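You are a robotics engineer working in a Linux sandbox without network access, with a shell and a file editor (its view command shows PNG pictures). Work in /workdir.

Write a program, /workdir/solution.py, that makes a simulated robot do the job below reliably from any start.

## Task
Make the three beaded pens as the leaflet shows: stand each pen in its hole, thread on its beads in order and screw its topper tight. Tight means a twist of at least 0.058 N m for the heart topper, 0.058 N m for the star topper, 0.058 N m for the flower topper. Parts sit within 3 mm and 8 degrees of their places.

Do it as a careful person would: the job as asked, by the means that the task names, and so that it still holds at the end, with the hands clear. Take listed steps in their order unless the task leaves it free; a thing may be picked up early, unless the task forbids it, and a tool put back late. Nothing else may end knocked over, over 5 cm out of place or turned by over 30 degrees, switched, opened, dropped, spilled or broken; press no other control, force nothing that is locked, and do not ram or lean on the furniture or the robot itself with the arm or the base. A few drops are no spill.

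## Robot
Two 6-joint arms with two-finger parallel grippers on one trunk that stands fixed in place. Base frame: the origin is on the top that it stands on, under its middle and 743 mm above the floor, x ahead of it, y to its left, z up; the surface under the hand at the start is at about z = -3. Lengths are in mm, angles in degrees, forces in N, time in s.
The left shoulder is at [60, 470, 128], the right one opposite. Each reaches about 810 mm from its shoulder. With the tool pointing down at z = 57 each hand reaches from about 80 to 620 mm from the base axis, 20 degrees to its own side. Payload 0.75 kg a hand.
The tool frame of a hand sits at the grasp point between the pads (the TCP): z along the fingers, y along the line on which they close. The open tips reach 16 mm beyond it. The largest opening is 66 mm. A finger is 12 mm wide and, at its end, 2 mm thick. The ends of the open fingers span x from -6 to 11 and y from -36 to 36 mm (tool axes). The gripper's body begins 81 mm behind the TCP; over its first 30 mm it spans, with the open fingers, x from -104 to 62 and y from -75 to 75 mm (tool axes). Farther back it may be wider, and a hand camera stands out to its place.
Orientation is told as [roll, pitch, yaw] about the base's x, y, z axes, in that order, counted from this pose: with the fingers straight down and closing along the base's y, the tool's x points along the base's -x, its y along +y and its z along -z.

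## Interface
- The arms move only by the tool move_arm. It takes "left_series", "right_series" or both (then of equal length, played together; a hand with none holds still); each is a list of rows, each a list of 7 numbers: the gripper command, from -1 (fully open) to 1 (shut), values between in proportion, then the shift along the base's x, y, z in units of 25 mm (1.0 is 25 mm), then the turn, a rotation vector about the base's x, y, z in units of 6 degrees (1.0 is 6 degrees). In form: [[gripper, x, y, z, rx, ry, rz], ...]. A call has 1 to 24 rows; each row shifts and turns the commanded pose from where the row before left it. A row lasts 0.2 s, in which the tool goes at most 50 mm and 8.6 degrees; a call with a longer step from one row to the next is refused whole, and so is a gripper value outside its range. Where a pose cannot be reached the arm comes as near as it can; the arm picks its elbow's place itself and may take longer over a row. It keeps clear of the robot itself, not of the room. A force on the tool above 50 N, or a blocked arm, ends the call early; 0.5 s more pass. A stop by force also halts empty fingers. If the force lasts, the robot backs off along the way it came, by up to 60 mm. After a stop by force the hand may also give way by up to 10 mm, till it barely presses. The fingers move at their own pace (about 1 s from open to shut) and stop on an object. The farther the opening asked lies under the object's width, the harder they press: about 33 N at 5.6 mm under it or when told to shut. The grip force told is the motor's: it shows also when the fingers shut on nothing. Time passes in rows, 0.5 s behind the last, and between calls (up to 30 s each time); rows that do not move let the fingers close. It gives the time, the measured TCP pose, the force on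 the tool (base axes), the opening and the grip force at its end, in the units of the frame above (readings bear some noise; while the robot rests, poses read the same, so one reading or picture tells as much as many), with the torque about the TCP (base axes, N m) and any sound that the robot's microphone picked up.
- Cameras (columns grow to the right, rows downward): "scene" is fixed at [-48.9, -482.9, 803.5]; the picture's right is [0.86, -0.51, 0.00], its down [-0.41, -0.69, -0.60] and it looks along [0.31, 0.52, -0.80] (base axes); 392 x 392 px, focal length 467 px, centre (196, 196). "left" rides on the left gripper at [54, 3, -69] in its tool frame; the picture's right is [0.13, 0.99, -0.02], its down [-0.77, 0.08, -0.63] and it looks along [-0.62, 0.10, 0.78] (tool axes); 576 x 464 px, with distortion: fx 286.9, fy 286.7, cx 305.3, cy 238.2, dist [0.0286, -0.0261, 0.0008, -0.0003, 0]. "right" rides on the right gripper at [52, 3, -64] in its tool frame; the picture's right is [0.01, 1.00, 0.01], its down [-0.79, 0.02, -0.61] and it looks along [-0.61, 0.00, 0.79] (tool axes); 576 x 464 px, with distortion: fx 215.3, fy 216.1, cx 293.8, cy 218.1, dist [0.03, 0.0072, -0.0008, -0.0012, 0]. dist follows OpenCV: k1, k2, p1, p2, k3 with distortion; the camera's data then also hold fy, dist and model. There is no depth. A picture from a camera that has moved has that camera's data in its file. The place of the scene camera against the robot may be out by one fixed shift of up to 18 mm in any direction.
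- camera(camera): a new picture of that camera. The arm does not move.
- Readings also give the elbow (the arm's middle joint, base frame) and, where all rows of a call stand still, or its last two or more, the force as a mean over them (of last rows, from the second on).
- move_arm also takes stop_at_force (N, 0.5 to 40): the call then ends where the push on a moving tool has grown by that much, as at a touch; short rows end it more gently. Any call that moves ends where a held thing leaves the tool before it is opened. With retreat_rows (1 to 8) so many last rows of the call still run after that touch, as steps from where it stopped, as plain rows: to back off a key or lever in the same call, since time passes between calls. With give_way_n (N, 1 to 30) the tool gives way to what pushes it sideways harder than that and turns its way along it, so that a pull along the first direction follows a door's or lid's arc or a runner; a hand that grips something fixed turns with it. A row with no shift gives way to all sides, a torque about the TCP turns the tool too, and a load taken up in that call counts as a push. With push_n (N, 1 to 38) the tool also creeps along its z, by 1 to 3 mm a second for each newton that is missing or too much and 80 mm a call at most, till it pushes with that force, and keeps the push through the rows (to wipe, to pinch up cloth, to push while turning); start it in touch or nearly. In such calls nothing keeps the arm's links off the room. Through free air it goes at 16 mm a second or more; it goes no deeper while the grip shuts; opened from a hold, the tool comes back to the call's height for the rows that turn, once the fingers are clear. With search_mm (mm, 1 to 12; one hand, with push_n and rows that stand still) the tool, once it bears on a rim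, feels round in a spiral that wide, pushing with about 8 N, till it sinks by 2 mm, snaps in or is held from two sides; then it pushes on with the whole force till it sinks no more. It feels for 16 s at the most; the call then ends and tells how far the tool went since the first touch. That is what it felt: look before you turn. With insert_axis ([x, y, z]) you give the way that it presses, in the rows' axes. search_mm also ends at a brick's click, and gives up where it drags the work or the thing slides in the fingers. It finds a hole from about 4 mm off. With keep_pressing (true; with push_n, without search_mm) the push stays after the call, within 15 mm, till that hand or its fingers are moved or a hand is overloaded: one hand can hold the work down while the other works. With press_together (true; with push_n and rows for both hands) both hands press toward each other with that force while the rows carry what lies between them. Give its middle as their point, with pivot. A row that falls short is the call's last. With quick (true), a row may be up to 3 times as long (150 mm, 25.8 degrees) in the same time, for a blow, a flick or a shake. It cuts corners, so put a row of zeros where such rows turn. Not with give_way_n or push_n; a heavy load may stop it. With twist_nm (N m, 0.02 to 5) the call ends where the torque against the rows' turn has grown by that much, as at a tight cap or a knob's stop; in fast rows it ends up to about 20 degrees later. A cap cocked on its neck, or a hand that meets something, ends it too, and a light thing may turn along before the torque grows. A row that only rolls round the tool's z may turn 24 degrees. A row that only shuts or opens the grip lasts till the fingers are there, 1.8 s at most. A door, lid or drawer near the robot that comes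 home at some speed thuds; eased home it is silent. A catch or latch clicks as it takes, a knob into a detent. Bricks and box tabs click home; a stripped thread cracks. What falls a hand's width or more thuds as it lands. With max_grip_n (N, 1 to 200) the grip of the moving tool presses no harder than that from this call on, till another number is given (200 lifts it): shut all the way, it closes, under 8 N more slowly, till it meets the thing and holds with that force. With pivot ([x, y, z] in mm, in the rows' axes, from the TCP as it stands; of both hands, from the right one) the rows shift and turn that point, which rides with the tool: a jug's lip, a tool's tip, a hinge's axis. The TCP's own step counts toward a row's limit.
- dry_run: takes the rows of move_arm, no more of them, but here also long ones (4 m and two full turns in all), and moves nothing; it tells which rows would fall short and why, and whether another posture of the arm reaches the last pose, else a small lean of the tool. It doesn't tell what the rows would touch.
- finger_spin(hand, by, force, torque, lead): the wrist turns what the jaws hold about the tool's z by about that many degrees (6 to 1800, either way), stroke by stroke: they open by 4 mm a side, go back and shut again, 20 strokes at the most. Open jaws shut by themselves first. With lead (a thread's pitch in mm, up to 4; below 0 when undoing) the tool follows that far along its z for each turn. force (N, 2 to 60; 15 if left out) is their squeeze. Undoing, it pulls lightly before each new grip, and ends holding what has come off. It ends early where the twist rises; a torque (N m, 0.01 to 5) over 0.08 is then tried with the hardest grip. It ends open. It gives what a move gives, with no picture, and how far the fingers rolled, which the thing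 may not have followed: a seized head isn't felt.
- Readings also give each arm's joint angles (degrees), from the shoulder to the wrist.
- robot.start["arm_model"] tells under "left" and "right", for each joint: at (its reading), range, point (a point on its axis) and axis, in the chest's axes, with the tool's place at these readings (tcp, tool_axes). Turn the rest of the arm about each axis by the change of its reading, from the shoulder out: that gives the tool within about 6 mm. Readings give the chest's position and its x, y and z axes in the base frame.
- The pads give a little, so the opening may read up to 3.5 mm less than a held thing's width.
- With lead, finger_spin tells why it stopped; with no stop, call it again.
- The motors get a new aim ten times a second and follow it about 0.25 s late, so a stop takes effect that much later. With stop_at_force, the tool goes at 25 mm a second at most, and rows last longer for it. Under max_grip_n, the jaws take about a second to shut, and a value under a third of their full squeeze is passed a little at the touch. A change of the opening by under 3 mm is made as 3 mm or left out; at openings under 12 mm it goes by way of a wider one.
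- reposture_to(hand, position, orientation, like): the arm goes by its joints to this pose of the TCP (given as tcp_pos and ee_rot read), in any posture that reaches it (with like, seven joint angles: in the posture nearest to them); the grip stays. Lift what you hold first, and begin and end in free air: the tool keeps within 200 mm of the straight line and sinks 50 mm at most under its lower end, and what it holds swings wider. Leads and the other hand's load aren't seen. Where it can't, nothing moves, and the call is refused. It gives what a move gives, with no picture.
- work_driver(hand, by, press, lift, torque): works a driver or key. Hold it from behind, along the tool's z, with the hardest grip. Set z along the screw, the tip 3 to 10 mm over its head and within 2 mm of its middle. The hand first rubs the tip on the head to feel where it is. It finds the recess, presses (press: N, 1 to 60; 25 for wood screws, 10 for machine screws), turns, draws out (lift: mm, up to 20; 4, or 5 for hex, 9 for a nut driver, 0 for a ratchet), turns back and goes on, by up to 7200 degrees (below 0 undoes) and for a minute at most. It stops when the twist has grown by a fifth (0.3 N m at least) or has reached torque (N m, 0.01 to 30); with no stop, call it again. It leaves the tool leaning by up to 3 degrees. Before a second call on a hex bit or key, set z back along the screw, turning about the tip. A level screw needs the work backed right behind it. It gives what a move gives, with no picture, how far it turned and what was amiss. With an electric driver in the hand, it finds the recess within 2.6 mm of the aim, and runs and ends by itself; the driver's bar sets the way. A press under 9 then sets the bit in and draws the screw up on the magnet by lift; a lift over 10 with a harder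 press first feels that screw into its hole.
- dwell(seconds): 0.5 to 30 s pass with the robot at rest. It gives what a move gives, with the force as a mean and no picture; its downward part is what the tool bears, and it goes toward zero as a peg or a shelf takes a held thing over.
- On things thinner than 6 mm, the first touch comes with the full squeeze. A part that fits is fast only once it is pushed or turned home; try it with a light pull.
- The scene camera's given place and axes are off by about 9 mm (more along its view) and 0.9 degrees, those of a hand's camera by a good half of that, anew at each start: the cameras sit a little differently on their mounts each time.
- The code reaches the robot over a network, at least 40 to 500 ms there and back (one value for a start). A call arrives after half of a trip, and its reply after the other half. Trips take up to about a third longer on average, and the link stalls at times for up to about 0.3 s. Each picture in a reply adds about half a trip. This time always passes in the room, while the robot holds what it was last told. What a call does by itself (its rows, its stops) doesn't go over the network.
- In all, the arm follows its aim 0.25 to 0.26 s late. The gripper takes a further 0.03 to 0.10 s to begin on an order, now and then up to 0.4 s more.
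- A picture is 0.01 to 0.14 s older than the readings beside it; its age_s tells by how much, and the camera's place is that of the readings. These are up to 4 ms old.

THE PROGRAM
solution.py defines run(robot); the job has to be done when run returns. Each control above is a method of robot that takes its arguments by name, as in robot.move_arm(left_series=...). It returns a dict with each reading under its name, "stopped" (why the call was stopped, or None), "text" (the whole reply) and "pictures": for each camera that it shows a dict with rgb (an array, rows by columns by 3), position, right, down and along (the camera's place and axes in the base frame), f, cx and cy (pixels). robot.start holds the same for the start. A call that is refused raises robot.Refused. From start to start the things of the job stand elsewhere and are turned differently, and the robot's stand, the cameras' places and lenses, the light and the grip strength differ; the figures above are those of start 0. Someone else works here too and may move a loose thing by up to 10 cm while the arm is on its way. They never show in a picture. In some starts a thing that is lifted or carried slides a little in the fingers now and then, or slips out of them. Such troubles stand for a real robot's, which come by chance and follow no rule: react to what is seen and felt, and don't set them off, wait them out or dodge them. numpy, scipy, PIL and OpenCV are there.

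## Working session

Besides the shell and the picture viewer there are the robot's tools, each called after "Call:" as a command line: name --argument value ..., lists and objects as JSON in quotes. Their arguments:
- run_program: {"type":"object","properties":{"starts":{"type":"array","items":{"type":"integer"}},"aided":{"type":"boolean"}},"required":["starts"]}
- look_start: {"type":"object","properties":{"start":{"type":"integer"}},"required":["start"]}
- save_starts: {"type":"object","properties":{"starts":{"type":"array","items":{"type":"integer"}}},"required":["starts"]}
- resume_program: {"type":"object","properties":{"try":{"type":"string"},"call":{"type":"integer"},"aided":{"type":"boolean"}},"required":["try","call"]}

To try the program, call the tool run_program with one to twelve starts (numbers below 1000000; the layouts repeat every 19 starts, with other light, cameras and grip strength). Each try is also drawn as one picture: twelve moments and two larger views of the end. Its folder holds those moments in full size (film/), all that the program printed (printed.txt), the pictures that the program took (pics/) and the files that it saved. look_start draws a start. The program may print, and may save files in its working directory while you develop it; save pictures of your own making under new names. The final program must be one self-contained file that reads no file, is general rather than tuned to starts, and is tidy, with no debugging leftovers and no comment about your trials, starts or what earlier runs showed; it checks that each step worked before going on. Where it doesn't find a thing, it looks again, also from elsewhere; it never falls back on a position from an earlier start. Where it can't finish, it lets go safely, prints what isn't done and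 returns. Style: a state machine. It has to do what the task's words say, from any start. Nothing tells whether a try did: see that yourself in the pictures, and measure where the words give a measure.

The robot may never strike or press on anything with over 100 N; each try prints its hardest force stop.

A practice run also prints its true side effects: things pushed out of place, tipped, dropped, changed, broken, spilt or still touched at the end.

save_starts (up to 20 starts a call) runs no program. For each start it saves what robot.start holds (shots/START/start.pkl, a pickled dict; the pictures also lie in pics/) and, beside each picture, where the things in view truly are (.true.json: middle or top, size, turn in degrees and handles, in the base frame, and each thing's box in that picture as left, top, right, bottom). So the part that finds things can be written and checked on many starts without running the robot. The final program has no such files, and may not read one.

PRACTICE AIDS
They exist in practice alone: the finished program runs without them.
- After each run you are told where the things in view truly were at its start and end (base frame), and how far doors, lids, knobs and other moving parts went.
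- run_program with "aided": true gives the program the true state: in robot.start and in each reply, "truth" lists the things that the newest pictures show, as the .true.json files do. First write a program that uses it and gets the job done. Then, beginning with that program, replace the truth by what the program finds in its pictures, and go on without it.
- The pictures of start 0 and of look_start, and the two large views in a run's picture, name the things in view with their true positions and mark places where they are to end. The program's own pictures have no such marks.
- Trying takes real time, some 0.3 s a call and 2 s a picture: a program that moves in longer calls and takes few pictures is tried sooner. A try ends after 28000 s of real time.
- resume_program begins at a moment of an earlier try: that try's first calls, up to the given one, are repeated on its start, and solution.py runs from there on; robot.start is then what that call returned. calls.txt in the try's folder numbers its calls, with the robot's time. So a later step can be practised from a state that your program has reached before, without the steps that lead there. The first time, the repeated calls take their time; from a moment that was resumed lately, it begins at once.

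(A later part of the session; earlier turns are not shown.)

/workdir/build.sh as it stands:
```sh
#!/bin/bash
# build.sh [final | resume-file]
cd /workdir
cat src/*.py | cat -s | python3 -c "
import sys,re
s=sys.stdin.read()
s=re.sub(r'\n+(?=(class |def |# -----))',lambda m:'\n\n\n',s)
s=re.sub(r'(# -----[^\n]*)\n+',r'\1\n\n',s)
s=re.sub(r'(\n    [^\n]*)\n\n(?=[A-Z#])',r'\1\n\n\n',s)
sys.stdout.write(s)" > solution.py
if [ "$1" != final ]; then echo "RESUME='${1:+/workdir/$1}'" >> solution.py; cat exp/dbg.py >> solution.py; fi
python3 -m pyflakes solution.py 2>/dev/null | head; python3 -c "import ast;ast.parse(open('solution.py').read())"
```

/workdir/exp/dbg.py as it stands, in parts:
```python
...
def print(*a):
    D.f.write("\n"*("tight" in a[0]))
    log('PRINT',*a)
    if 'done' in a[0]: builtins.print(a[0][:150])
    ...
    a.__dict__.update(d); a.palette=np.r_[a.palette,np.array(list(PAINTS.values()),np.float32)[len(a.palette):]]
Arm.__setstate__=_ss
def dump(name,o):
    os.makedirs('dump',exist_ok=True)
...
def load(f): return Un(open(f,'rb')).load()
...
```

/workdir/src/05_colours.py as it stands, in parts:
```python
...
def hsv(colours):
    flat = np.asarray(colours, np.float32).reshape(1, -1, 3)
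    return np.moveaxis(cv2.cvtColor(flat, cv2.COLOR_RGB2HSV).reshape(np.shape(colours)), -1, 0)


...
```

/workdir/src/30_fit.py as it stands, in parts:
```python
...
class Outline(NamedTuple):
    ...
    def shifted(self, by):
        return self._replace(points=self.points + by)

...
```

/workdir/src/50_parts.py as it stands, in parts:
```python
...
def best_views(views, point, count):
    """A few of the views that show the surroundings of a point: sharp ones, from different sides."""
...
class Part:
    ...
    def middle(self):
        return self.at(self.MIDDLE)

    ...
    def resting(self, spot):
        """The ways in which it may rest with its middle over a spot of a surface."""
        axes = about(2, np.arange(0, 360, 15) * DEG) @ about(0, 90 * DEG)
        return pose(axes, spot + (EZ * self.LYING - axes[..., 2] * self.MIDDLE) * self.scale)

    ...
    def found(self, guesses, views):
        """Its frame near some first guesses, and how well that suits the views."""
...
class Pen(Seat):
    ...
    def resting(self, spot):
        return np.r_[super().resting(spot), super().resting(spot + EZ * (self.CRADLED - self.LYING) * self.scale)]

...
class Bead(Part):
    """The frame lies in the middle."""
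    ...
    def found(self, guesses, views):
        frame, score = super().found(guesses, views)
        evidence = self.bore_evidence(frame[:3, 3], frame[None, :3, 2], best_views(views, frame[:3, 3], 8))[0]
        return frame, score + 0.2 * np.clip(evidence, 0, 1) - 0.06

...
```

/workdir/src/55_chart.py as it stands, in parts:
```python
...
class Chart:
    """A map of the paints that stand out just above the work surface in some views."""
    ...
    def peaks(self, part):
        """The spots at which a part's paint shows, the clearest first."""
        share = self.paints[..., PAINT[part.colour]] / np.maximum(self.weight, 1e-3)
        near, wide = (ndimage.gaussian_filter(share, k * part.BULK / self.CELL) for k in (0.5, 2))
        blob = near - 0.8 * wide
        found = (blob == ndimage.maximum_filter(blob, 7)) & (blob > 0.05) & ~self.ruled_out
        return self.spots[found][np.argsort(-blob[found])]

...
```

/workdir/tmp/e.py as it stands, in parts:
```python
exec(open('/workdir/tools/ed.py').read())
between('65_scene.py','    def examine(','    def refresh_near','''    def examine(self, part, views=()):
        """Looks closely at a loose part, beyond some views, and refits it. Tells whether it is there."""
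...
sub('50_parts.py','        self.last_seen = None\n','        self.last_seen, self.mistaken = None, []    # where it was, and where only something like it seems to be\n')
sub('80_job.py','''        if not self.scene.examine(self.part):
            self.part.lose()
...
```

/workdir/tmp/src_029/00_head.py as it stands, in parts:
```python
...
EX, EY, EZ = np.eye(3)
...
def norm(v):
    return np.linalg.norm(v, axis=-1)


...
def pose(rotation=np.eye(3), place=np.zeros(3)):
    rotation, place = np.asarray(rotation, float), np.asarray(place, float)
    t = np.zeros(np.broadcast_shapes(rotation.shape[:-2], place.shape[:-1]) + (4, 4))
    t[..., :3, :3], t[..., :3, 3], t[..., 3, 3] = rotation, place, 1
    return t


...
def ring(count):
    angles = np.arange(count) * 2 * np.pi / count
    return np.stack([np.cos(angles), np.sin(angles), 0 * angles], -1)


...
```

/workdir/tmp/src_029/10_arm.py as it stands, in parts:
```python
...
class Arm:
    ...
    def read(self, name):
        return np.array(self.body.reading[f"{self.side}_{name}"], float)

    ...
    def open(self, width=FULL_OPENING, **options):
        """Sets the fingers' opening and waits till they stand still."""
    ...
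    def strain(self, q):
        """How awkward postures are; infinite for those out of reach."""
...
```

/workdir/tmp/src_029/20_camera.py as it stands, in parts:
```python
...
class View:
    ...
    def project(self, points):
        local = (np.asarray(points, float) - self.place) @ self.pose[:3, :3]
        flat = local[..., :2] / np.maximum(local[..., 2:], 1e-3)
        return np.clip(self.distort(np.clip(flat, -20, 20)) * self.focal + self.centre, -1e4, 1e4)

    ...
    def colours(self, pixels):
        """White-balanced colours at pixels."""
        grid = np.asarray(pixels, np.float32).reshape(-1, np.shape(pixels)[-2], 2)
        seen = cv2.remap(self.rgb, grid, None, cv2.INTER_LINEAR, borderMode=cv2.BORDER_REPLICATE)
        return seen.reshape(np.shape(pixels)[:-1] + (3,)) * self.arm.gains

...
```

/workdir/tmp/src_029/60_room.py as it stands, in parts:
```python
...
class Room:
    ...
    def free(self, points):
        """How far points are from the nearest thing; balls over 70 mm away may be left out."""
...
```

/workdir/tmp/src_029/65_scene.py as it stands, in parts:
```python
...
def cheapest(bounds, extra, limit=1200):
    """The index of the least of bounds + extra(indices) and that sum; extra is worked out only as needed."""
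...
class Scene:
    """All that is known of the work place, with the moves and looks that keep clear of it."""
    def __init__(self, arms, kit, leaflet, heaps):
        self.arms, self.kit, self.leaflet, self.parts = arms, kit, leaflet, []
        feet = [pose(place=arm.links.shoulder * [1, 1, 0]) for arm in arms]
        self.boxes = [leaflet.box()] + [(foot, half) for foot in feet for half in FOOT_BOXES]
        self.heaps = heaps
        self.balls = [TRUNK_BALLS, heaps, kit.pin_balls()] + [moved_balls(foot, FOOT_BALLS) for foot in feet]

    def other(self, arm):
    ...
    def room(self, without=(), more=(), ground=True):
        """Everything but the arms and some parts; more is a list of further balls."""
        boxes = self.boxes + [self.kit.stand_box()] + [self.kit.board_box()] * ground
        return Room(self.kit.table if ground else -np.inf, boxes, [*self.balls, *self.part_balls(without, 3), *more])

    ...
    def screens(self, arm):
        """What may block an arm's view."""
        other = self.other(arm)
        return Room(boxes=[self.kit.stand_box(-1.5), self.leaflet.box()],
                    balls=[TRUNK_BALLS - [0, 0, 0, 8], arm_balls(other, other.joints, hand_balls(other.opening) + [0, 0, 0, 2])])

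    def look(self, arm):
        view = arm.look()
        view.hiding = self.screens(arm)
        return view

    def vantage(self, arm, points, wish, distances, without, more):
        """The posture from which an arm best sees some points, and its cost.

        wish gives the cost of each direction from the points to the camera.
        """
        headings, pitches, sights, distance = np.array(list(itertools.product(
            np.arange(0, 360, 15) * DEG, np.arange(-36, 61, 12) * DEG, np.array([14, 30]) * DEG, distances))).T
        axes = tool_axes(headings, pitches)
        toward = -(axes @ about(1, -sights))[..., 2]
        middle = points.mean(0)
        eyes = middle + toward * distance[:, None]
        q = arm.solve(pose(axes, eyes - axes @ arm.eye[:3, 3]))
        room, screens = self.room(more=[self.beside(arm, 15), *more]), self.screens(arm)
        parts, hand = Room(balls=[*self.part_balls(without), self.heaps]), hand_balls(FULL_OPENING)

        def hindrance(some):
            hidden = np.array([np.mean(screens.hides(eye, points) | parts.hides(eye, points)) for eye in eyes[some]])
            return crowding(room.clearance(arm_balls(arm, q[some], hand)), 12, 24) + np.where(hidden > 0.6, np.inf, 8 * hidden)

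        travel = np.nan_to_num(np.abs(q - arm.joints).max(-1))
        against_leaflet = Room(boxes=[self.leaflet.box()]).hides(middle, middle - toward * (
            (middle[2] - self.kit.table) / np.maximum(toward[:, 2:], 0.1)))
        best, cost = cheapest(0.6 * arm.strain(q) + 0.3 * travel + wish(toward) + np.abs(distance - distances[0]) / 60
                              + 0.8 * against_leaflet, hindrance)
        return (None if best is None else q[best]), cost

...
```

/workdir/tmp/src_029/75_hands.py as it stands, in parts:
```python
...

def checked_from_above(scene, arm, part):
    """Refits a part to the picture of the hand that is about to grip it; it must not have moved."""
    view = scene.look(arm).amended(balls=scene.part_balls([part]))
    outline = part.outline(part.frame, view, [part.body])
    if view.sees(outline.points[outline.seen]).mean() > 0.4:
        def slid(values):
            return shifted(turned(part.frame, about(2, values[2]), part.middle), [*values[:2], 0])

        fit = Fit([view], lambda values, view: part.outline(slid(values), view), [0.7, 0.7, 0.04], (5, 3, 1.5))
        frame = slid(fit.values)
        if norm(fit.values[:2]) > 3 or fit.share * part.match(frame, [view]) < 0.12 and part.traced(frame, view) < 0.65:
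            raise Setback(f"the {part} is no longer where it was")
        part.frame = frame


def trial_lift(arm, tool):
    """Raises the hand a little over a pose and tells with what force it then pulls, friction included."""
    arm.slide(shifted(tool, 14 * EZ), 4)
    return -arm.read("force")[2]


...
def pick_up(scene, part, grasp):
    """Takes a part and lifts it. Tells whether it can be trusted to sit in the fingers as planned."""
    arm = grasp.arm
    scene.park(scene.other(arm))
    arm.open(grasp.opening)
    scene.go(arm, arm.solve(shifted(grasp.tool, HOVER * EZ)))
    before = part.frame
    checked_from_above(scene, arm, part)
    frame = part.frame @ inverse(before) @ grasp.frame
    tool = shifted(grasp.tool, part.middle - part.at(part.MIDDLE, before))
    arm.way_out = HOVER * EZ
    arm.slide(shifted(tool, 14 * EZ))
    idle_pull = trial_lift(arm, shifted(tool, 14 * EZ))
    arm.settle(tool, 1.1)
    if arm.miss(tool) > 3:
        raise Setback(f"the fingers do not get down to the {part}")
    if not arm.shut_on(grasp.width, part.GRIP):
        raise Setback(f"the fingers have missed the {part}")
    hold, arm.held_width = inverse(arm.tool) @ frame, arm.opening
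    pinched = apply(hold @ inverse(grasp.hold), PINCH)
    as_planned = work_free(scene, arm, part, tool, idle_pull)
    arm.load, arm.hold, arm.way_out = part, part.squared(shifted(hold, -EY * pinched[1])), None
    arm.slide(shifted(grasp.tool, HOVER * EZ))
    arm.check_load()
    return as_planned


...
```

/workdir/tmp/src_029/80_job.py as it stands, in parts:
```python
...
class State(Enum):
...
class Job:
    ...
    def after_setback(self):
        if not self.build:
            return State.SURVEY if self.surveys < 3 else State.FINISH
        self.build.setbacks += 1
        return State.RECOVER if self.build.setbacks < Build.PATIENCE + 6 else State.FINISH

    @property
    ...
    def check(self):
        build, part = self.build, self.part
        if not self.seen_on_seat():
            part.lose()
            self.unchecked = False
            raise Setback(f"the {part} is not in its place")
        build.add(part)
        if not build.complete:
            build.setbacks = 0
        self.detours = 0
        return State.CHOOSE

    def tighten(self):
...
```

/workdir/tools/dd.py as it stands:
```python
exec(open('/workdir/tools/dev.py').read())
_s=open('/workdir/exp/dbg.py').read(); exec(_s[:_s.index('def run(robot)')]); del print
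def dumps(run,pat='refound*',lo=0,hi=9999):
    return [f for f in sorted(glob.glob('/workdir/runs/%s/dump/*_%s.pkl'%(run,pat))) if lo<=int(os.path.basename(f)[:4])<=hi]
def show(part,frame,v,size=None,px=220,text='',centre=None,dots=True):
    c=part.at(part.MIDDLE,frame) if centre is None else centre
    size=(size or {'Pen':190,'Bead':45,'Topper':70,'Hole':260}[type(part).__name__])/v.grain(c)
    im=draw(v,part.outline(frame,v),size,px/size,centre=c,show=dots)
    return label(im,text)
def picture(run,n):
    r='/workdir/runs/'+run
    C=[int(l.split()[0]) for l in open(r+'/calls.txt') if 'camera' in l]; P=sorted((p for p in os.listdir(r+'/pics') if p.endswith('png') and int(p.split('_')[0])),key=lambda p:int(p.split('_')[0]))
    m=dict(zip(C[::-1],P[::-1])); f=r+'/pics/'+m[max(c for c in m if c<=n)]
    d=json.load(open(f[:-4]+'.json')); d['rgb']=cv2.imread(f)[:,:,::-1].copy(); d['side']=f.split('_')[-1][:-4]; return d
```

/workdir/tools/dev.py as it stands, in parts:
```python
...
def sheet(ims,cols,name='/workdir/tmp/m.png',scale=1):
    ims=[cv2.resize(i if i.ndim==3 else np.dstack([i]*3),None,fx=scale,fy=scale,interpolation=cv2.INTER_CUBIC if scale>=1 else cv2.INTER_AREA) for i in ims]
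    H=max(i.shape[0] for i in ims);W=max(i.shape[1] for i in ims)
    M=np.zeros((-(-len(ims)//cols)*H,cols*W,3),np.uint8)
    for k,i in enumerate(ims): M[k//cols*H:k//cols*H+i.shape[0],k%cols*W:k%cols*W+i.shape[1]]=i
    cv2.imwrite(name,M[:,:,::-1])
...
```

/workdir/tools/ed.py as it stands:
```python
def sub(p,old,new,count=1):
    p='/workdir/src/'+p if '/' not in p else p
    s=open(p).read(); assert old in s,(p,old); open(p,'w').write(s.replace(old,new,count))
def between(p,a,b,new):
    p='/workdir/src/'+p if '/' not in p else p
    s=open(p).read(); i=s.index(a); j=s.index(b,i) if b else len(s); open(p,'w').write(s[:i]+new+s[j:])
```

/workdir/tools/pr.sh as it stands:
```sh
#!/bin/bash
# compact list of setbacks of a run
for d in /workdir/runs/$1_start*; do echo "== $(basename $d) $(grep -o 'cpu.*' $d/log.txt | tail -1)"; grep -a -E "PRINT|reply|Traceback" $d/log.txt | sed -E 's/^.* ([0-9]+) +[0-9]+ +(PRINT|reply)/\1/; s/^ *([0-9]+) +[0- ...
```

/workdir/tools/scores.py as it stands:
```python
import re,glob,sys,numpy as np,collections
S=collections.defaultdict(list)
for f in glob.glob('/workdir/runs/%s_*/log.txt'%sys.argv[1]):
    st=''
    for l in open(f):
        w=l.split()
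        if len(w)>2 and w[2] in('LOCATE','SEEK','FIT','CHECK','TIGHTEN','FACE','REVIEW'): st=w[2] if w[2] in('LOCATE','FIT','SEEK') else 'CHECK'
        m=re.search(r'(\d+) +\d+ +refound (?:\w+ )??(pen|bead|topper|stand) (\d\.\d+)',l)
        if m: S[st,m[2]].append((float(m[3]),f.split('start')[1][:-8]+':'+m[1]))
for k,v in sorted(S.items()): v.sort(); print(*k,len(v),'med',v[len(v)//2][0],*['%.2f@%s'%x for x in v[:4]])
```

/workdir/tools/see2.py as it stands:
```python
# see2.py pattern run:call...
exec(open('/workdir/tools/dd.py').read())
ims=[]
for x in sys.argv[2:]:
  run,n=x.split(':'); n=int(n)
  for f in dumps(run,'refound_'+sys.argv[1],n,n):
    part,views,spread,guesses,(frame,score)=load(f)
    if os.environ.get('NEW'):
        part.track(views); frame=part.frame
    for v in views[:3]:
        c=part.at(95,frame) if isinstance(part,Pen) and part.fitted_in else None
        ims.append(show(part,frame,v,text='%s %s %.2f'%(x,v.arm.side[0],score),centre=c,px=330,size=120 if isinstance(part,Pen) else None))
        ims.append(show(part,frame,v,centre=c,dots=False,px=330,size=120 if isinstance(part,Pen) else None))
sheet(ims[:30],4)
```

```bash
cd /workdir && python3 - <<'E'
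exec(open('/workdir/tools/ed.py').read())
sub('75_hands.py','''    idle_pull = trial_lift(arm, shifted(tool, 14 * EZ))
''','''    idle_pull = max(trial_lift(arm, shifted(tool, 14 * EZ)), USUAL_FRICTION)
''')
sub('75_hands.py','''def checked_from_above(''','''USUAL_FRICTION = 8.0    # N that a rising hand reads with nothing to lift


def checked_from_above(''')
E
NEW=1 python3 tools/see2.py '*_pen' 031_start41:961 031_start41:999 031_start41:1227
```

```text
(no output)
```

View /workdir/tmp/m.png

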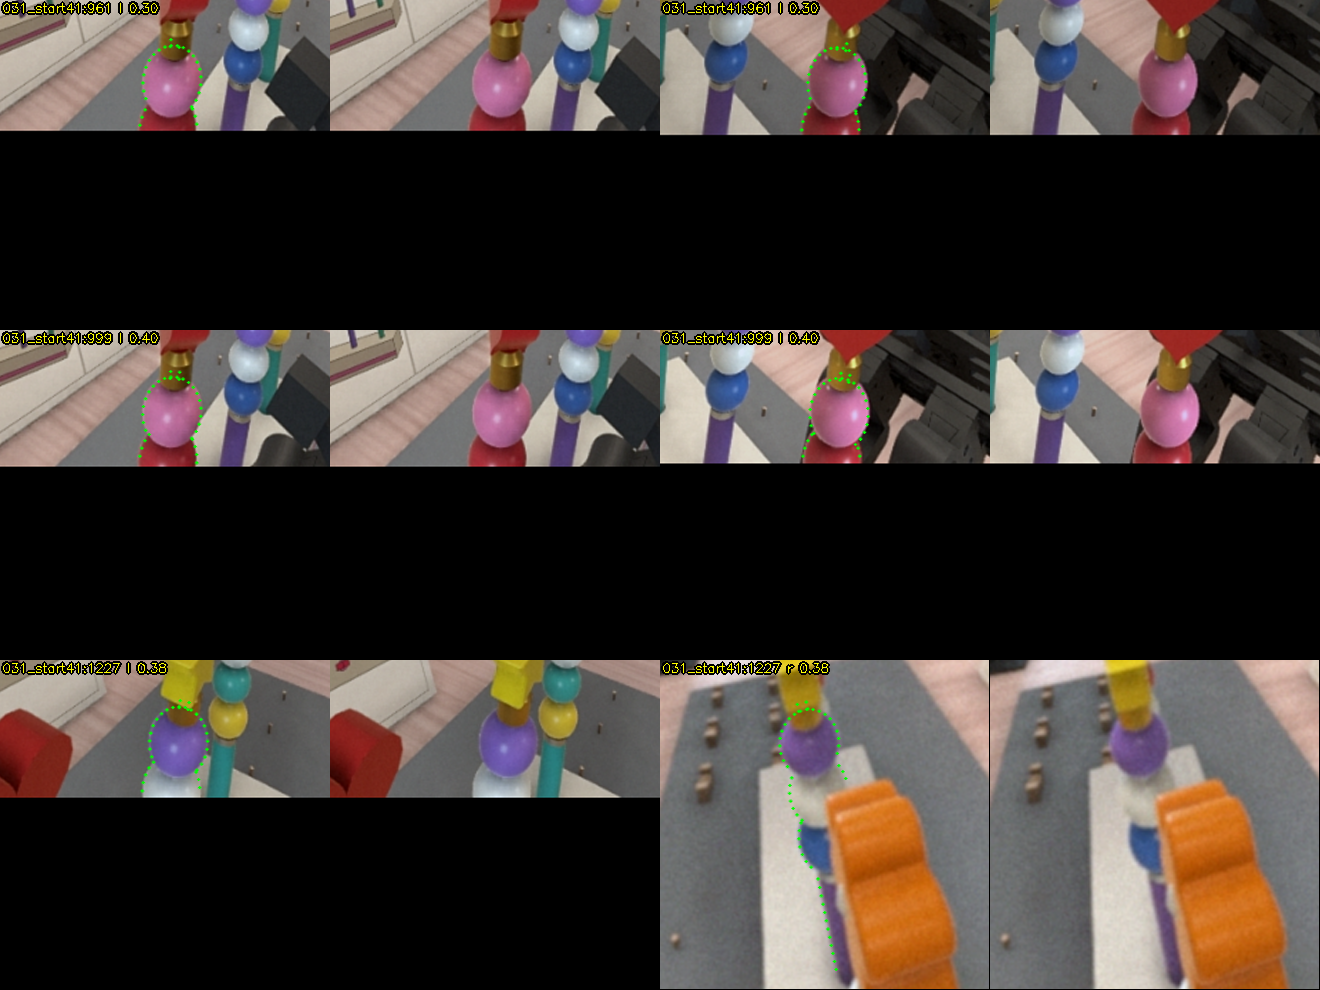

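```bash
cd /workdir && python3 - <<'E'
exec(open('/workdir/tools/ed.py').read())
sub('65_scene.py','''        self.heaps = heaps
''','''        self.heaps = heaps
        self.last_eyes, self.shunned_eyes = [], []      # where the cameras looked from just now, and before setbacks
''')
sub('65_scene.py','''        view.hiding = self.screens(arm)
        return view
''','''        view.hiding = self.screens(arm)
        self.last_eyes = [*self.last_eyes[-1:], view.place]
        return view

    def shun_last_views(self):
        self.last_eyes, self.shunned_eyes = [], self.shunned_eyes[-4:] + self.last_eyes
''')
sub('65_scene.py','''        best, cost = cheapest(0.6 * arm.strain(q) + 0.3 * travel + wish(toward) + np.abs(distance - distances[0]) / 60
                              + 0.8 * against_leaflet, hindrance)
''','''        shunned = sum(np.exp(-(norm(eyes - eye) / 70) ** 2) for eye in self.shunned_eyes)
        best, cost = cheapest(0.6 * arm.strain(q) + 0.3 * travel + wish(toward) + np.abs(distance - distances[0]) / 60
                              + 0.8 * against_leaflet + 1.5 * shunned, hindrance)
''')
sub('80_job.py','''        self.build.setbacks += 1
        return State.RECOVER if''','''        self.build.setbacks += 1
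        self.scene.shun_last_views()
        return State.RECOVER if''')
sub('80_job.py','''        self.detours = 0
        return State.CHOOSE
''','''        self.detours, self.scene.shunned_eyes = 0, []
        return State.CHOOSE
''')
sub('exp/dbg.py','''Arm.__setstate__=_ss
''','''Arm.__setstate__=_ss; Scene.last_eyes=[]; Scene.shunned_eyes=[]
''')
E
./build.sh
```

```text
(no output)
```

Call:
run_program --starts '[60,46,47,48,49,50,51,52,53,56]' --aided true

```text
start 60: the program ran to its end; ended at 1991 s after 1012 calls; force stops 0; side effects: none; picture: runs/032_start60/film.png
truly, at the start (base frame, mm): pink pen middle [269.0, 217.0, 22.0], turned -86.0 degrees; white bead middle [259.0, -255.0, 17.0], turned -111.0 degrees; red bead middle [441.0, -259.0, 17.0], turned -27.0 degrees; pink bead middle [301.0, -287.0, 17.0], turned -136.0 degrees; purple pen middle [273.0, 162.0, 22.0], turned -86.0 degrees; blue bead middle [177.0, -173.0, 4.0], turned 34.0 degrees; white bead middle [419.0, -172.0, 17.0], turned -22.0 degrees; purple bead middle [228.0, -31.0, 17.0], turned -77.0 degrees; teal pen middle [265.0, 272.0, 22.0], turned -86.0 degrees; yellow bead middle [440.0, -27.0, 4.0], turned 50.0 degrees; teal bead middle [181.0, -251.0, 4.0], turned -87.0 degrees; white bead middle [233.0, -108.0, 17.0], turned -60.0 degrees; heart topper middle [102.0, -80.0, 1.0], turned -142.0 degrees; star topper middle [226.0, 111.0, 14.0], turned -158.0 degrees; flower topper middle [190.0, -37.0, 7.0], turned 158.0 degrees; pen stand middle [313.0, 6.0, 29.0], turned -86.0 degrees
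truly, at the end (base frame, mm): pink pen middle [303.0, 77.0, 88.0], turned 96.0 degrees; white bead middle [314.0, -68.0, 146.0], turned 126.0 degrees; red bead middle [304.0, 77.0, 127.0], turned -109.0 degrees; pink bead middle [304.0, 77.0, 146.0], turned 68.0 degrees; purple pen middle [308.0, 7.0, 88.0], turned -14.0 degrees; blue bead middle [308.0, 8.0, 108.0], turned -93.0 degrees; white bead middle [308.0, 8.0, 127.0], turned -115.0 degrees; purple bead middle [309.0, 9.0, 146.0], turned 129.0 degrees; teal pen middle [313.0, -66.0, 88.0], turned 100.0 degrees; yellow bead middle [313.0, -67.0, 108.0], turned -49.0 degrees; teal bead middle [314.0, -67.0, 127.0], turned -136.0 degrees; white bead middle [304.0, 77.0, 108.0], turned -60.0 degrees; heart topper middle [304.0, 78.0, 172.0], turned -87.0 degrees; star topper middle [309.0, 9.0, 174.0], turned 97.0 degrees; flower topper middle [315.0, -69.0, 174.0], turned -84.0 degrees; blue towel middle [427.0, -475.0, 20.0], its own corners [[341.0, -429.0, -2.0], [417.0, -568.0, -2.0], [369.0, -565.0, 33.0], [525.0, -340.0, -2.0]], 25% lying open
all three pens are done

start 46: the program ran to its end; ended at 2556 s after 1120 calls; force stops 0; side effects: none; picture: runs/032_start46/film.png
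truly, at the start (base frame, mm): pink pen middle [295.0, 208.0, 22.0], turned -89.0 degrees; white bead middle [145.0, -68.0, 4.0], turned -57.0 degrees; red bead middle [458.0, -307.0, 5.0], turned -125.0 degrees; pink bead middle [188.0, -211.0, 4.0], turned 1.0 degrees; teal pen middle [295.0, 265.0, 22.0], turned -89.0 degrees; blue bead middle [218.0, -257.0, 17.0], turned 28.0 degrees; white bead middle [460.0, -5.0, 4.0], turned 156.0 degrees; teal bead middle [327.0, -272.0, 17.0], turned 137.0 degrees; purple pen middle [296.0, 150.0, 22.0], turned -89.0 degrees; yellow bead middle [415.0, -196.0, 17.0], turned -89.0 degrees; purple bead middle [194.0, -127.0, 4.0], turned 0.0 degrees; white bead middle [188.0, -46.0, 4.0], turned -109.0 degrees; heart topper middle [265.0, -220.0, 14.0], turned -169.0 degrees; star topper middle [108.0, 63.0, 1.0], turned 27.0 degrees; flower topper middle [252.0, -123.0, 14.0], turned 139.0 degrees; pen stand middle [326.0, -14.0, 30.0], turned -89.0 degrees
truly, at the end (base frame, mm): pink pen middle [321.0, 63.0, 91.0], turned -146.0 degrees; white bead middle [329.0, -87.0, 151.0], turned 139.0 degrees; red bead middle [321.0, 64.0, 132.0], turned -139.0 degrees; pink bead middle [321.0, 64.0, 151.0], turned 1.0 degrees; teal pen middle [321.0, -13.0, 91.0], turned -175.0 degrees; blue bead middle [321.0, -13.0, 112.0], turned 38.0 degrees; white bead middle [320.0, 63.0, 112.0], turned -108.0 degrees; teal bead middle [319.0, -14.0, 151.0], turned -165.0 degrees; purple pen middle [326.0, -86.0, 91.0], turned 75.0 degrees; yellow bead middle [327.0, -87.0, 112.0], turned 89.0 degrees; purple bead middle [327.0, -87.0, 131.0], turned -98.0 degrees; white bead middle [320.0, -14.0, 131.0], turned 6.0 degrees; heart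 topper middle [321.0, 66.0, 179.0], turned 91.0 degrees; star topper middle [319.0, -14.0, 180.0], turned -88.0 degrees; flower topper middle [329.0, -87.0, 180.0], turned -89.0 degrees; blue towel middle [410.0, -501.0, 19.0], its own corners [[326.0, -450.0, -3.0], [393.0, -593.0, -3.0], [346.0, -587.0, 32.0], [516.0, -373.0, -3.0]], 25% lying open
all three pens are done

start 47: the program ran to its end; ended at 2254 s after 1074 calls; force stops 0; side effects: none; picture: runs/032_start47/film.png
truly, at the start (base frame, mm): pink pen middle [284.0, 238.0, 18.0], turned -89.0 degrees; white bead middle [152.0, -26.0, 1.0], turned -115.0 degrees; red bead middle [429.0, -258.0, 13.0], turned -42.0 degrees; pink bead middle [326.0, -279.0, 1.0], turned -129.0 degrees; teal pen middle [283.0, 292.0, 18.0], turned -89.0 degrees; blue bead middle [287.0, -191.0, 13.0], turned 129.0 degrees; white bead middle [427.0, -109.0, 13.0], turned 137.0 degrees; teal bead middle [190.0, -212.0, 1.0], turned -12.0 degrees; purple pen middle [286.0, 184.0, 18.0], turned -89.0 degrees; yellow bead middle [422.0, 116.0, 13.0], turned -14.0 degrees; purple bead middle [242.0, -32.0, 14.0], turned -96.0 degrees; white bead middle [164.0, -107.0, 1.0], turned 83.0 degrees; heart topper middle [234.0, -77.0, 10.0], turned -77.0 degrees; star topper middle [139.0, 96.0, -2.0], turned 18.0 degrees; flower topper middle [108.0, 9.0, -2.0], turned -19.0 degrees; pen stand middle [317.0, 29.0, 25.0], turned -89.0 degrees
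truly, at the end (base frame, mm): pink pen middle [315.0, 93.0, 82.0], turned 86.0 degrees; white bead middle [316.0, 93.0, 103.0], turned -104.0 degrees; red bead middle [316.0, 93.0, 121.0], turned -130.0 degrees; pink bead middle [317.0, 92.0, 139.0], turned -173.0 degrees; teal pen middle [315.0, 25.0, 82.0], turned -46.0 degrees; blue bead middle [315.0, 25.0, 103.0], turned 125.0 degrees; white bead middle [314.0, 25.0, 121.0], turned 169.0 degrees; teal bead middle [314.0, 26.0, 139.0], turned 78.0 degrees; purple pen middle [318.0, -46.0, 82.0], turned -88.0 degrees; yellow bead middle [318.0, -47.0, 103.0], turned -15.0 degrees; purple bead middle [318.0, -47.0, 121.0], turned -62.0 degrees; white bead middle [318.0, -47.0, 139.0], turned 82.0 degrees; heart topper middle [317.0, 93.0, 166.0], turned -89.0 degrees; star topper middle [314.0, 25.0, 167.0], turned 92.0 degrees; flower topper middle [317.0, -49.0, 167.0], turned 94.0 degrees; blue towel middle [409.0, -456.0, 17.0], its own corners [[325.0, -406.0, -5.0], [394.0, -549.0, -5.0], [346.0, -544.0, 30.0], [513.0, -326.0, -5.0]], 25% lying open
all three pens are done

start 48: the program ran to its end; ended at 2401 s after 1051 calls; force stops 0; side effects: none; picture: runs/032_start48/film.png
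truly, at the start (base frame, mm): pink pen middle [329.0, 246.0, 22.0], turned -92.0 degrees; white bead middle [240.0, -238.0, 17.0], turned 31.0 degrees; red bead middle [477.0, -261.0, 5.0], turned -81.0 degrees; pink bead middle [219.0, 3.0, 4.0], turned -84.0 degrees; teal pen middle [331.0, 300.0, 22.0], turned -92.0 degrees; blue bead middle [202.0, -101.0, 4.0], turned -137.0 degrees; white bead middle [441.0, 82.0, 17.0], turned -117.0 degrees; teal bead middle [347.0, -206.0, 17.0], turned -178.0 degrees; purple pen middle [328.0, 192.0, 22.0], turned -92.0 degrees; yellow bead middle [451.0, -89.0, 17.0], turned -116.0 degrees; purple bead middle [203.0, -162.0, 4.0], turned 164.0 degrees; white bead middle [321.0, -149.0, 17.0], turned -97.0 degrees; heart topper middle [342.0, -108.0, 14.0], turned -124.0 degrees; star topper middle [165.0, 135.0, 1.0], turned 77.0 degrees; flower topper middle [126.0, 42.0, 1.0], turned 61.0 degrees; pen stand middle [351.0, 34.0, 29.0], turned -92.0 degrees
truly, at the end (base frame, mm): pink pen middle [343.0, 103.0, 86.0], turned 29.0 degrees; white bead middle [337.0, -40.0, 144.0], turned -119.0 degrees; red bead middle [343.0, 104.0, 125.0], turned -15.0 degrees; pink bead middle [343.0, 104.0, 144.0], turned -176.0 degrees; teal pen middle [343.0, 31.0, 86.0], turned 130.0 degrees; blue bead middle [344.0, 31.0, 107.0], turned -99.0 degrees; white bead middle [343.0, 103.0, 107.0], turned 150.0 degrees; teal bead middle [344.0, 30.0, 144.0], turned 163.0 degrees; purple pen middle [339.0, -39.0, 86.0], turned 80.0 degrees; yellow bead middle [338.0, -40.0, 107.0], turned 94.0 degrees; purple bead middle [338.0, -40.0, 125.0], turned -21.0 degrees; white bead middle [344.0, 31.0, 125.0], turned -15.0 degrees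; heart topper middle [343.0, 105.0, 170.0], turned -93.0 degrees; star topper middle [346.0, 30.0, 171.0], turned 89.0 degrees; flower topper middle [336.0, -40.0, 171.0], turned -91.0 degrees; blue towel middle [417.0, -455.0, 20.0], its own corners [[335.0, -401.0, -2.0], [397.0, -547.0, -2.0], [349.0, -539.0, 33.0], [528.0, -331.0, -2.0]], 25% lying open
all three pens are done

start 49: the program ran to its end; ended at 2323 s after 1065 calls; force stops 0; side effects: none; picture: runs/032_start49/film.png
truly, at the start (base frame, mm): pink pen middle [317.0, 186.0, 20.0], turned -88.0 degrees; white bead middle [299.0, -200.0, 15.0], turned 3.0 degrees; red bead middle [448.0, -249.0, 15.0], turned -75.0 degrees; pink bead middle [201.0, -193.0, 3.0], turned 106.0 degrees; purple pen middle [318.0, 132.0, 20.0], turned -89.0 degrees; blue bead middle [197.0, -109.0, 3.0], turned 164.0 degrees; white bead middle [476.0, -7.0, 3.0], turned -19.0 degrees; purple bead middle [349.0, -343.0, 3.0], turned -77.0 degrees; teal pen middle [316.0, 237.0, 20.0], turned -89.0 degrees; yellow bead middle [420.0, -42.0, 15.0], turned -172.0 degrees; teal bead middle [225.0, -229.0, 3.0], turned 4.0 degrees; white bead middle [339.0, -260.0, 15.0], turned -141.0 degrees; heart topper middle [268.0, -120.0, 12.0], turned 57.0 degrees; star topper middle [95.0, 73.0, 0.0], turned 73.0 degrees; flower topper middle [273.0, -60.0, 12.0], turned -94.0 degrees; pen stand middle [349.0, -16.0, 27.0], turned -89.0 degrees
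truly, at the end (base frame, mm): pink pen middle [347.0, 51.0, 82.0], turned 57.0 degrees; white bead middle [350.0, -20.0, 119.0], turned -22.0 degrees; red bead middle [346.0, 53.0, 119.0], turned -72.0 degrees; pink bead middle [346.0, 53.0, 137.0], turned 63.0 degrees; purple pen middle [350.0, -19.0, 82.0], turned 125.0 degrees; blue bead middle [350.0, -20.0, 102.0], turned 149.0 degrees; white bead middle [346.0, 52.0, 102.0], turned 130.0 degrees; purple bead middle [350.0, -21.0, 137.0], turned -57.0 degrees; teal pen middle [352.0, -85.0, 82.0], turned 122.0 degrees; yellow bead middle [352.0, -86.0, 102.0], turned 154.0 degrees; teal bead middle [352.0, -87.0, 119.0], turned 2.0 degrees; white bead middle [352.0, -87.0, 137.0], turned -155.0 degrees; heart topper middle [345.0, 54.0, 162.0], turned -85.0 degrees; star topper middle [350.0, -22.0, 163.0], turned -87.0 degrees; flower topper middle [353.0, -88.0, 163.0], turned -86.0 degrees; blue towel middle [440.0, -501.0, 19.0], its own corners [[356.0, -451.0, -3.0], [425.0, -594.0, -3.0], [377.0, -589.0, 32.0], [544.0, -371.0, -3.0]], 25% lying open
all three pens are done

start 50: the program ran to its end; ended at 2071 s after 1016 calls; force stops 0; side effects: none; picture: runs/032_start50/film.png
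truly, at the start (base frame, mm): pink pen middle [281.0, 217.0, 19.0], turned -88.0 degrees; white bead middle [238.0, -96.0, 15.0], turned -64.0 degrees; red bead middle [363.0, -290.0, 3.0], turned 26.0 degrees; pink bead middle [190.0, -131.0, 3.0], turned 3.0 degrees; purple pen middle [282.0, 165.0, 19.0], turned -88.0 degrees; blue bead middle [252.0, -159.0, 15.0], turned -96.0 degrees; white bead middle [446.0, -218.0, 3.0], turned 53.0 degrees; purple bead middle [166.0, -255.0, 3.0], turned -81.0 degrees; teal pen middle [279.0, 268.0, 19.0], turned -88.0 degrees; yellow bead middle [407.0, -112.0, 15.0], turned -69.0 degrees; teal bead middle [145.0, -113.0, 3.0], turned -126.0 degrees; white bead middle [266.0, -226.0, 15.0], turned 179.0 degrees; heart topper middle [221.0, -25.0, 12.0], turned -176.0 degrees; star topper middle [158.0, 125.0, 0.0], turned -139.0 degrees; flower topper middle [120.0, -19.0, 0.0], turned 103.0 degrees; pen stand middle [312.0, 18.0, 26.0], turned -88.0 degrees
truly, at the end (base frame, mm): pink pen middle [311.0, 85.0, 81.0], turned 112.0 degrees; white bead middle [310.0, 84.0, 100.0], turned -86.0 degrees; red bead middle [310.0, 85.0, 117.0], turned -77.0 degrees; pink bead middle [309.0, 85.0, 135.0], turned -120.0 degrees; purple pen middle [312.0, 19.0, 81.0], turned 11.0 degrees; blue bead middle [312.0, 19.0, 100.0], turned 163.0 degrees; white bead middle [312.0, -46.0, 135.0], turned 138.0 degrees; purple bead middle [311.0, 20.0, 135.0], turned 73.0 degrees; teal pen middle [314.0, -47.0, 81.0], turned 35.0 degrees; yellow bead middle [313.0, -47.0, 100.0], turned -165.0 degrees; teal bead middle [313.0, -47.0, 117.0], turned -175.0 degrees; white bead middle [311.0, 20.0, 117.0], turned 110.0 degrees; heart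 topper middle [309.0, 85.0, 160.0], turned -88.0 degrees; star topper middle [309.0, 20.0, 161.0], turned -85.0 degrees; flower topper middle [311.0, -46.0, 161.0], turned 91.0 degrees; blue towel middle [405.0, -467.0, 19.0], its own corners [[320.0, -417.0, -3.0], [390.0, -560.0, -3.0], [342.0, -555.0, 32.0], [509.0, -337.0, -3.0]], 25% lying open
all three pens are done

start 51: the program ran to its end; ended at 2278 s after 1052 calls; force stops 0; side effects: none; picture: runs/032_start51/film.png
truly, at the start (base frame, mm): pink pen middle [301.0, 97.0, 19.0], turned -89.0 degrees; white bead middle [182.0, -347.0, 4.0], turned -160.0 degrees; red bead middle [457.0, -361.0, 4.0], turned -95.0 degrees; pink bead middle [193.0, -108.0, 4.0], turned 0.0 degrees; purple pen middle [302.0, 47.0, 19.0], turned -89.0 degrees; blue bead middle [185.0, -208.0, 4.0], turned 1.0 degrees; white bead middle [409.0, -44.0, 15.0], turned 66.0 degrees; purple bead middle [156.0, -113.0, 4.0], turned 169.0 degrees; teal pen middle [300.0, 147.0, 19.0], turned -89.0 degrees; yellow bead middle [454.0, -179.0, 4.0], turned 93.0 degrees; teal bead middle [200.0, -274.0, 4.0], turned 7.0 degrees; white bead middle [297.0, -278.0, 15.0], turned 36.0 degrees; heart topper middle [137.0, -147.0, 1.0], turned -2.0 degrees; star topper middle [156.0, 46.0, 1.0], turned 134.0 degrees; flower topper middle [262.0, -115.0, 12.0], turned 170.0 degrees; pen stand middle [331.0, -95.0, 26.0], turned -89.0 degrees
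truly, at the end (base frame, mm): pink pen middle [330.0, -32.0, 79.0], turned 178.0 degrees; white bead middle [329.0, -158.0, 131.0], turned -17.0 degrees; red bead middle [331.0, -33.0, 114.0], turned -132.0 degrees; pink bead middle [331.0, -33.0, 131.0], turned -69.0 degrees; purple pen middle [332.0, -96.0, 79.0], turned -97.0 degrees; blue bead middle [332.0, -97.0, 97.0], turned 131.0 degrees; white bead middle [330.0, -32.0, 97.0], turned -76.0 degrees; purple bead middle [333.0, -98.0, 131.0], turned -67.0 degrees; teal pen middle [331.0, -158.0, 79.0], turned 158.0 degrees; yellow bead middle [330.0, -158.0, 97.0], turned -18.0 degrees; teal bead middle [330.0, -158.0, 114.0], turned -20.0 degrees; white bead middle [332.0, -97.0, 114.0], turned -179.0 degrees; heart topper middle [331.0, -33.0, 155.0], turned 92.0 degrees; star topper middle [333.0, -99.0, 156.0], turned -89.0 degrees; flower topper middle [329.0, -158.0, 156.0], turned -88.0 degrees; teal t-shirt middle [398.0, 417.0, 30.0], its own corners (two of the hem, then the upper outer ends) [[317.0, 419.0, -3.0], [392.0, 439.0, -4.0], [416.0, 319.0, -4.0], [335.0, 488.0, -2.0]], the middle of its top edge [491.0, 366.0, -3.0], 17% lying open
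all three pens are done

start 52: the program ran to its end; ended at 2165 s after 1033 calls; force stops 0; side effects: none; picture: runs/032_start52/film.png
truly, at the start (base frame, mm): pink pen middle [283.0, 235.0, 23.0], turned -94.0 degrees; white bead middle [110.0, -85.0, 7.0], turned -139.0 degrees; red bead middle [403.0, -216.0, 7.0], turned 0.0 degrees; pink bead middle [148.0, -142.0, 7.0], turned 33.0 degrees; teal pen middle [286.0, 286.0, 23.0], turned -94.0 degrees; blue bead middle [195.0, 23.0, 18.0], turned 46.0 degrees; white bead middle [354.0, -185.0, 18.0], turned 60.0 degrees; teal bead middle [281.0, -298.0, 7.0], turned 138.0 degrees; purple pen middle [280.0, 184.0, 23.0], turned -94.0 degrees; yellow bead middle [432.0, 5.0, 7.0], turned -10.0 degrees; purple bead middle [156.0, -193.0, 7.0], turned 29.0 degrees; white bead middle [190.0, -168.0, 18.0], turned -113.0 degrees; heart topper middle [272.0, -180.0, 15.0], turned -82.0 degrees; star topper middle [79.0, 149.0, 4.0], turned -60.0 degrees; flower topper middle [117.0, -31.0, 4.0], turned 114.0 degrees; pen stand middle [296.0, 36.0, 30.0], turned -94.0 degrees
truly, at the end (base frame, mm): pink pen middle [296.0, 100.0, 84.0], turned 15.0 degrees; white bead middle [297.0, 101.0, 103.0], turned 173.0 degrees; red bead middle [297.0, 102.0, 120.0], turned 7.0 degrees; pink bead middle [297.0, 102.0, 137.0], turned -33.0 degrees; teal pen middle [293.0, 35.0, 84.0], turned 116.0 degrees; blue bead middle [293.0, 36.0, 103.0], turned 36.0 degrees; white bead middle [293.0, 37.0, 120.0], turned 60.0 degrees; teal bead middle [292.0, 37.0, 137.0], turned -125.0 degrees; purple pen middle [290.0, -34.0, 84.0], turned 166.0 degrees; yellow bead middle [290.0, -34.0,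 103.0], turned -108.0 degrees; purple bead middle [290.0, -35.0, 120.0], turned 129.0 degrees; white bead middle [289.0, -36.0, 137.0], turned -74.0 degrees; heart topper middle [296.0, 103.0, 162.0], turned 87.0 degrees; star topper middle [292.0, 38.0, 163.0], turned 88.0 degrees; flower topper middle [289.0, -36.0, 163.0], turned -91.0 degrees; blue towel middle [344.0, -456.0, 23.0], its own corners [[265.0, -399.0, 1.0], [321.0, -547.0, 1.0], [274.0, -537.0, 36.0], [460.0, -336.0, 1.0]], 25% lying open
all three pens are done

start 53: the program ran to its end; ended at 2059 s after 1005 calls; force stops 0; side effects: none; picture: runs/032_start53/film.png
truly, at the start (base frame, mm): pink pen middle [227.0, 187.0, 17.0], turned -85.0 degrees; white bead middle [247.0, -280.0, 12.0], turned -56.0 degrees; red bead middle [426.0, -301.0, 0.0], turned 132.0 degrees; pink bead middle [110.0, -40.0, 0.0], turned 78.0 degrees; teal pen middle [223.0, 238.0, 17.0], turned -85.0 degrees; blue bead middle [194.0, -222.0, 12.0], turned -140.0 degrees; white bead middle [376.0, -142.0, 12.0], turned 99.0 degrees; teal bead middle [289.0, -209.0, 12.0], turned -74.0 degrees; purple pen middle [232.0, 135.0, 17.0], turned -85.0 degrees; yellow bead middle [415.0, -199.0, 0.0], turned -76.0 degrees; purple bead middle [294.0, -249.0, 12.0], turned -84.0 degrees; white bead middle [103.0, -141.0, 0.0], turned 12.0 degrees; heart topper middle [196.0, -132.0, 9.0], turned 8.0 degrees; star topper middle [101.0, 119.0, -3.0], turned 44.0 degrees; flower topper middle [212.0, -181.0, 9.0], turned -91.0 degrees; pen stand middle [271.0, -11.0, 24.0], turned -85.0 degrees
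truly, at the end (base frame, mm): pink pen middle [263.0, 53.0, 78.0], turned 172.0 degrees; white bead middle [272.0, -78.0, 133.0], turned -28.0 degrees; red bead middle [262.0, 52.0, 116.0], turned -81.0 degrees; pink bead middle [262.0, 52.0, 133.0], turned 153.0 degrees; teal pen middle [270.0, -12.0, 78.0], turned 108.0 degrees; blue bead middle [269.0, -11.0, 98.0], turned -143.0 degrees; white bead middle [263.0, 52.0, 98.0], turned -177.0 degrees; teal bead middle [288.0, -209.0, 12.0], turned -74.0 degrees; purple pen middle [274.0, -79.0, 78.0], turned 106.0 degrees; yellow bead middle [273.0, -78.0, 98.0], turned -65.0 degrees; purple bead middle [273.0, -79.0, 115.0], turned -119.0 degrees; white bead middle [269.0, -10.0, 116.0], turned 40.0 degrees; heart topper middle [261.0, 52.0, 158.0], turned 94.0 degrees; star topper middle [101.0, 119.0, -3.0], turned 44.0 degrees; flower topper middle [271.0, -78.0, 159.0], turned 95.0 degrees; teal t-shirt middle [305.0, 504.0, 27.0], its own corners (two of the hem, then the upper outer ends) [[224.0, 501.0, -7.0], [298.0, 526.0, -7.0], [330.0, 407.0, -7.0], [238.0, 571.0, -6.0]], the middle of its top edge [401.0, 459.0, -7.0], 17% lying open
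not done: fit the teal bead, fit the star topper, tighten the star topper, turn the star topper to the front

start 56: the program ran to its end; ended at 1939 s after 968 calls; force stops 0; side effects: none; picture: runs/032_start56/film.png
truly, at the start (base frame, mm): pink pen middle [301.0, 256.0, 25.0], turned -96.0 degrees; white bead middle [182.0, -113.0, 20.0], turned 24.0 degrees; red bead middle [369.0, -293.0, 8.0], turned -169.0 degrees; pink bead middle [136.0, -50.0, 7.0], turned -63.0 degrees; purple pen middle [295.0, 201.0, 25.0], turned -96.0 degrees; blue bead middle [261.0, -92.0, 20.0], turned 93.0 degrees; white bead middle [424.0, -135.0, 7.0], turned -144.0 degrees; purple bead middle [260.0, -280.0, 7.0], turned 6.0 degrees; teal pen middle [307.0, 311.0, 25.0], turned -96.0 degrees; yellow bead middle [367.0, -134.0, 20.0], turned -76.0 degrees; teal bead middle [259.0, -164.0, 20.0], turned 2.0 degrees; white bead middle [108.0, -151.0, 7.0], turned 134.0 degrees; heart topper middle [200.0, -157.0, 17.0], turned -76.0 degrees; star topper middle [127.0, 117.0, 4.0], turned 18.0 degrees; flower topper middle [179.0, -9.0, 13.0], turned -34.0 degrees; pen stand middle [306.0, 41.0, 32.0], turned -96.0 degrees
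truly, at the end (base frame, mm): pink pen middle [311.0, 111.0, 90.0], turned 147.0 degrees; white bead middle [311.0, 110.0, 111.0], turned 91.0 degrees; red bead middle [310.0, 110.0, 130.0], turned -110.0 degrees; pink bead middle [310.0, 110.0, 148.0], turned 18.0 degrees; purple pen middle [305.0, 42.0, 90.0], turned 122.0 degrees; blue bead middle [305.0, 42.0, 111.0], turned 67.0 degrees; white bead middle [305.0, 43.0, 130.0], turned -84.0 degrees; purple bead middle [305.0, 44.0, 148.0], turned -162.0 degrees; teal pen middle [297.0, -32.0, 90.0], turned 75.0 degrees; yellow bead middle [297.0, -32.0, 111.0], turned -116.0 degrees; teal bead middle [297.0, -33.0, 130.0], turned 2.0 degrees; white bead middle [297.0, -34.0, 148.0], turned 127.0 degrees; heart topper middle [310.0, 111.0, 175.0], turned -97.0 degrees; star topper middle [306.0, 44.0, 176.0], turned 82.0 degrees; flower topper middle [298.0, -35.0, 176.0], turned -97.0 degrees; blue towel middle [331.0, -452.0, 23.0], its own corners [[254.0, -392.0, 1.0], [304.0, -542.0, 1.0], [257.0, -530.0, 36.0], [452.0, -337.0, 1.0]], 25% lying open
all three pens are done
```

```bash
cd /workdir; tools/pr.sh 032 | grep -v "is tight\|all three"; grep -n "teal bead" runs/032_start53/log.txt | head -5; python3 tools/scores.py 032
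```

```text
== 032_start46 cpu 97 mem 317
== 032_start47 cpu 175 mem 326
742 check: star topper is not in its place
812 seek: star topper is nowhere to be seen
926 take: heart topper is no longer where it was
== 032_start48 cpu 101 mem 317
429 locate: white bead has to be looked for anew
751 tighten: fingers do not get down round star topper
== 032_start49 cpu 115 mem 291
303 fit: white bead has turned in fingers
770 fit: star topper has turned in fingers x2
== 032_start50 cpu 96 mem 331
== 032_start51 cpu 117 mem 305
== 032_start52 cpu 100 mem 310
== 032_start53 cpu 124 mem 295
522 seek: teal bead is nowhere to be seen x3
528 check: teal bead is not in its place x2
1005 not done: fit teal bead, fit star topper, tighten star topper, turn star topper to front
== 032_start56 cpu 109 mem 319
181 locate: yellow bead has to be looked for anew
== 032_start60 cpu 99 mem 316
194 take: fingers do not get down to yellow bead
558 take: fingers have missed flower topper
565 locate: flower topper has to be looked for anew
247: 459    862 SEEK teal bead cpu 66 mem 276
248: 522    986 PRINT seek: the teal bead is nowhere to be seen
249: 522    986 RECOVER teal bead cpu 77 mem 276
250: 522    986 CHECK teal bead cpu 77 mem 276
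253: 528   1005     refound teal bead 0.16 [272.7  -8.2 163. ] tilt 2 | err [-18.  202.3 150.2] tilt 0
CHECK bead 91 med 0.91 0.03@53:609 0.16@53:528 0.72@60:317 0.76@46:262
CHECK pen 211 med 0.82 0.64@47:619 0.64@49:955 0.66@50:182 0.67@51:1046
CHECK stand 211 med 0.81 0.65@49:1059 0.67@60:1010 0.68@51:947 0.69@46:1118
CHECK topper 99 med 0.82 0.33@47:742 0.56@47:830 0.57@56:966 0.58@53:906
FIT bead 273 med 0.76 0.53@46:437 0.58@60:378 0.60@46:444 0.62@46:291
FIT pen 461 med 0.8 0.39@56:164 0.42@56:167 0.45@56:160 0.48@60:171
FIT stand 95 med 0.86 0.67@50:136 0.67@56:91 0.69@50:174 0.70@56:130
FIT topper 93 med 0.72 0.35@49:762 0.42@49:770 0.44@49:766 0.54@49:778
LOCATE bead 95 med 0.94 0.00@56:181 0.21@48:429 0.59@56:503 0.59@56:508
LOCATE pen 35 med 0.85 0.70@51:107 0.76@60:104 0.77@53:157 0.78@49:115
LOCATE topper 26 med 0.83 0.35@60:565 0.65@52:724 0.72@60:857 0.76@56:567
SEEK bead 2 med 1.0 0.99@48:439 1.00@56:191
SEEK topper 2 med 0.79 0.25@47:752 0.79@60:573
```

```bash
cd /workdir && ls runs/032_start53/dump | head -4; cat > tmp/t3.py <<'E'
exec(open('/workdir/tools/dd.py').read())
np.set_printoptions(precision=2)
job,d=load(dumps('032_start53','S_INVENTORY')[0])
sc=job.scene; V=job.calibration.views; c=np.array([289,-209,12])+d
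part=Bead('teal',sc.kit.scale); ch=Chart(sc.kit,V); sp=ch.peaks(part); print(c,sp[:5],sc.room().free(c),len(sc.heaps))
f,s=part.found(part.resting(c-9*EZ),V); print(f[:3,3],s)
ims=[]
for v in best_views(V,c,6):
    col=v.colours(v.project(c+6*ring(8)@v.pose[:3,:3].T)); print(v.arm.side,np.median(hsv(col),-1)); ims.append(show(part,f,v))
sheet(ims,6)
job,d=load(dumps('032_start53','S_SEEK')[0]); print(job.scene.room().free(c),[(str(p),p.frame is not None and p.middle.round()) for p in job.scene.parts if not p.fitted_in])
E
python3 tmp/t3.py
```

```text
0064_S_INVENTORY.pkl
0064_S_LOCATE.pkl
0064_S_READ.pkl
0068_S_TAKE.pkl
[ 290.67 -210.5    12.83] [[ 291.   -210.      3.93]
 [ 210.    522.     -7.82]
 [ 405.    453.     -7.82]
 [ 189.    237.      3.93]
 [ 213.    237.      3.93]] -0.4267489454296365 480
[ 289.7  -210.3    13.48] 1.1155852538061637
right [172.36   0.64   0.55]
right [175.15   0.63   0.42]
right [171.57   0.63   0.46]
left [179.33   0.46   0.46]
right [174.51   0.64   0.54]
right [172.54   0.62   0.57]
-0.4267489454296365 [('pink bead', array([111., -42.,   1.])), ('teal bead', False), ('heart topper', array([ 198., -139.,   10.])), ('star topper', array([105., 116.,  -2.])), ('flower topper', array([ 209., -182.,   10.]))]
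```

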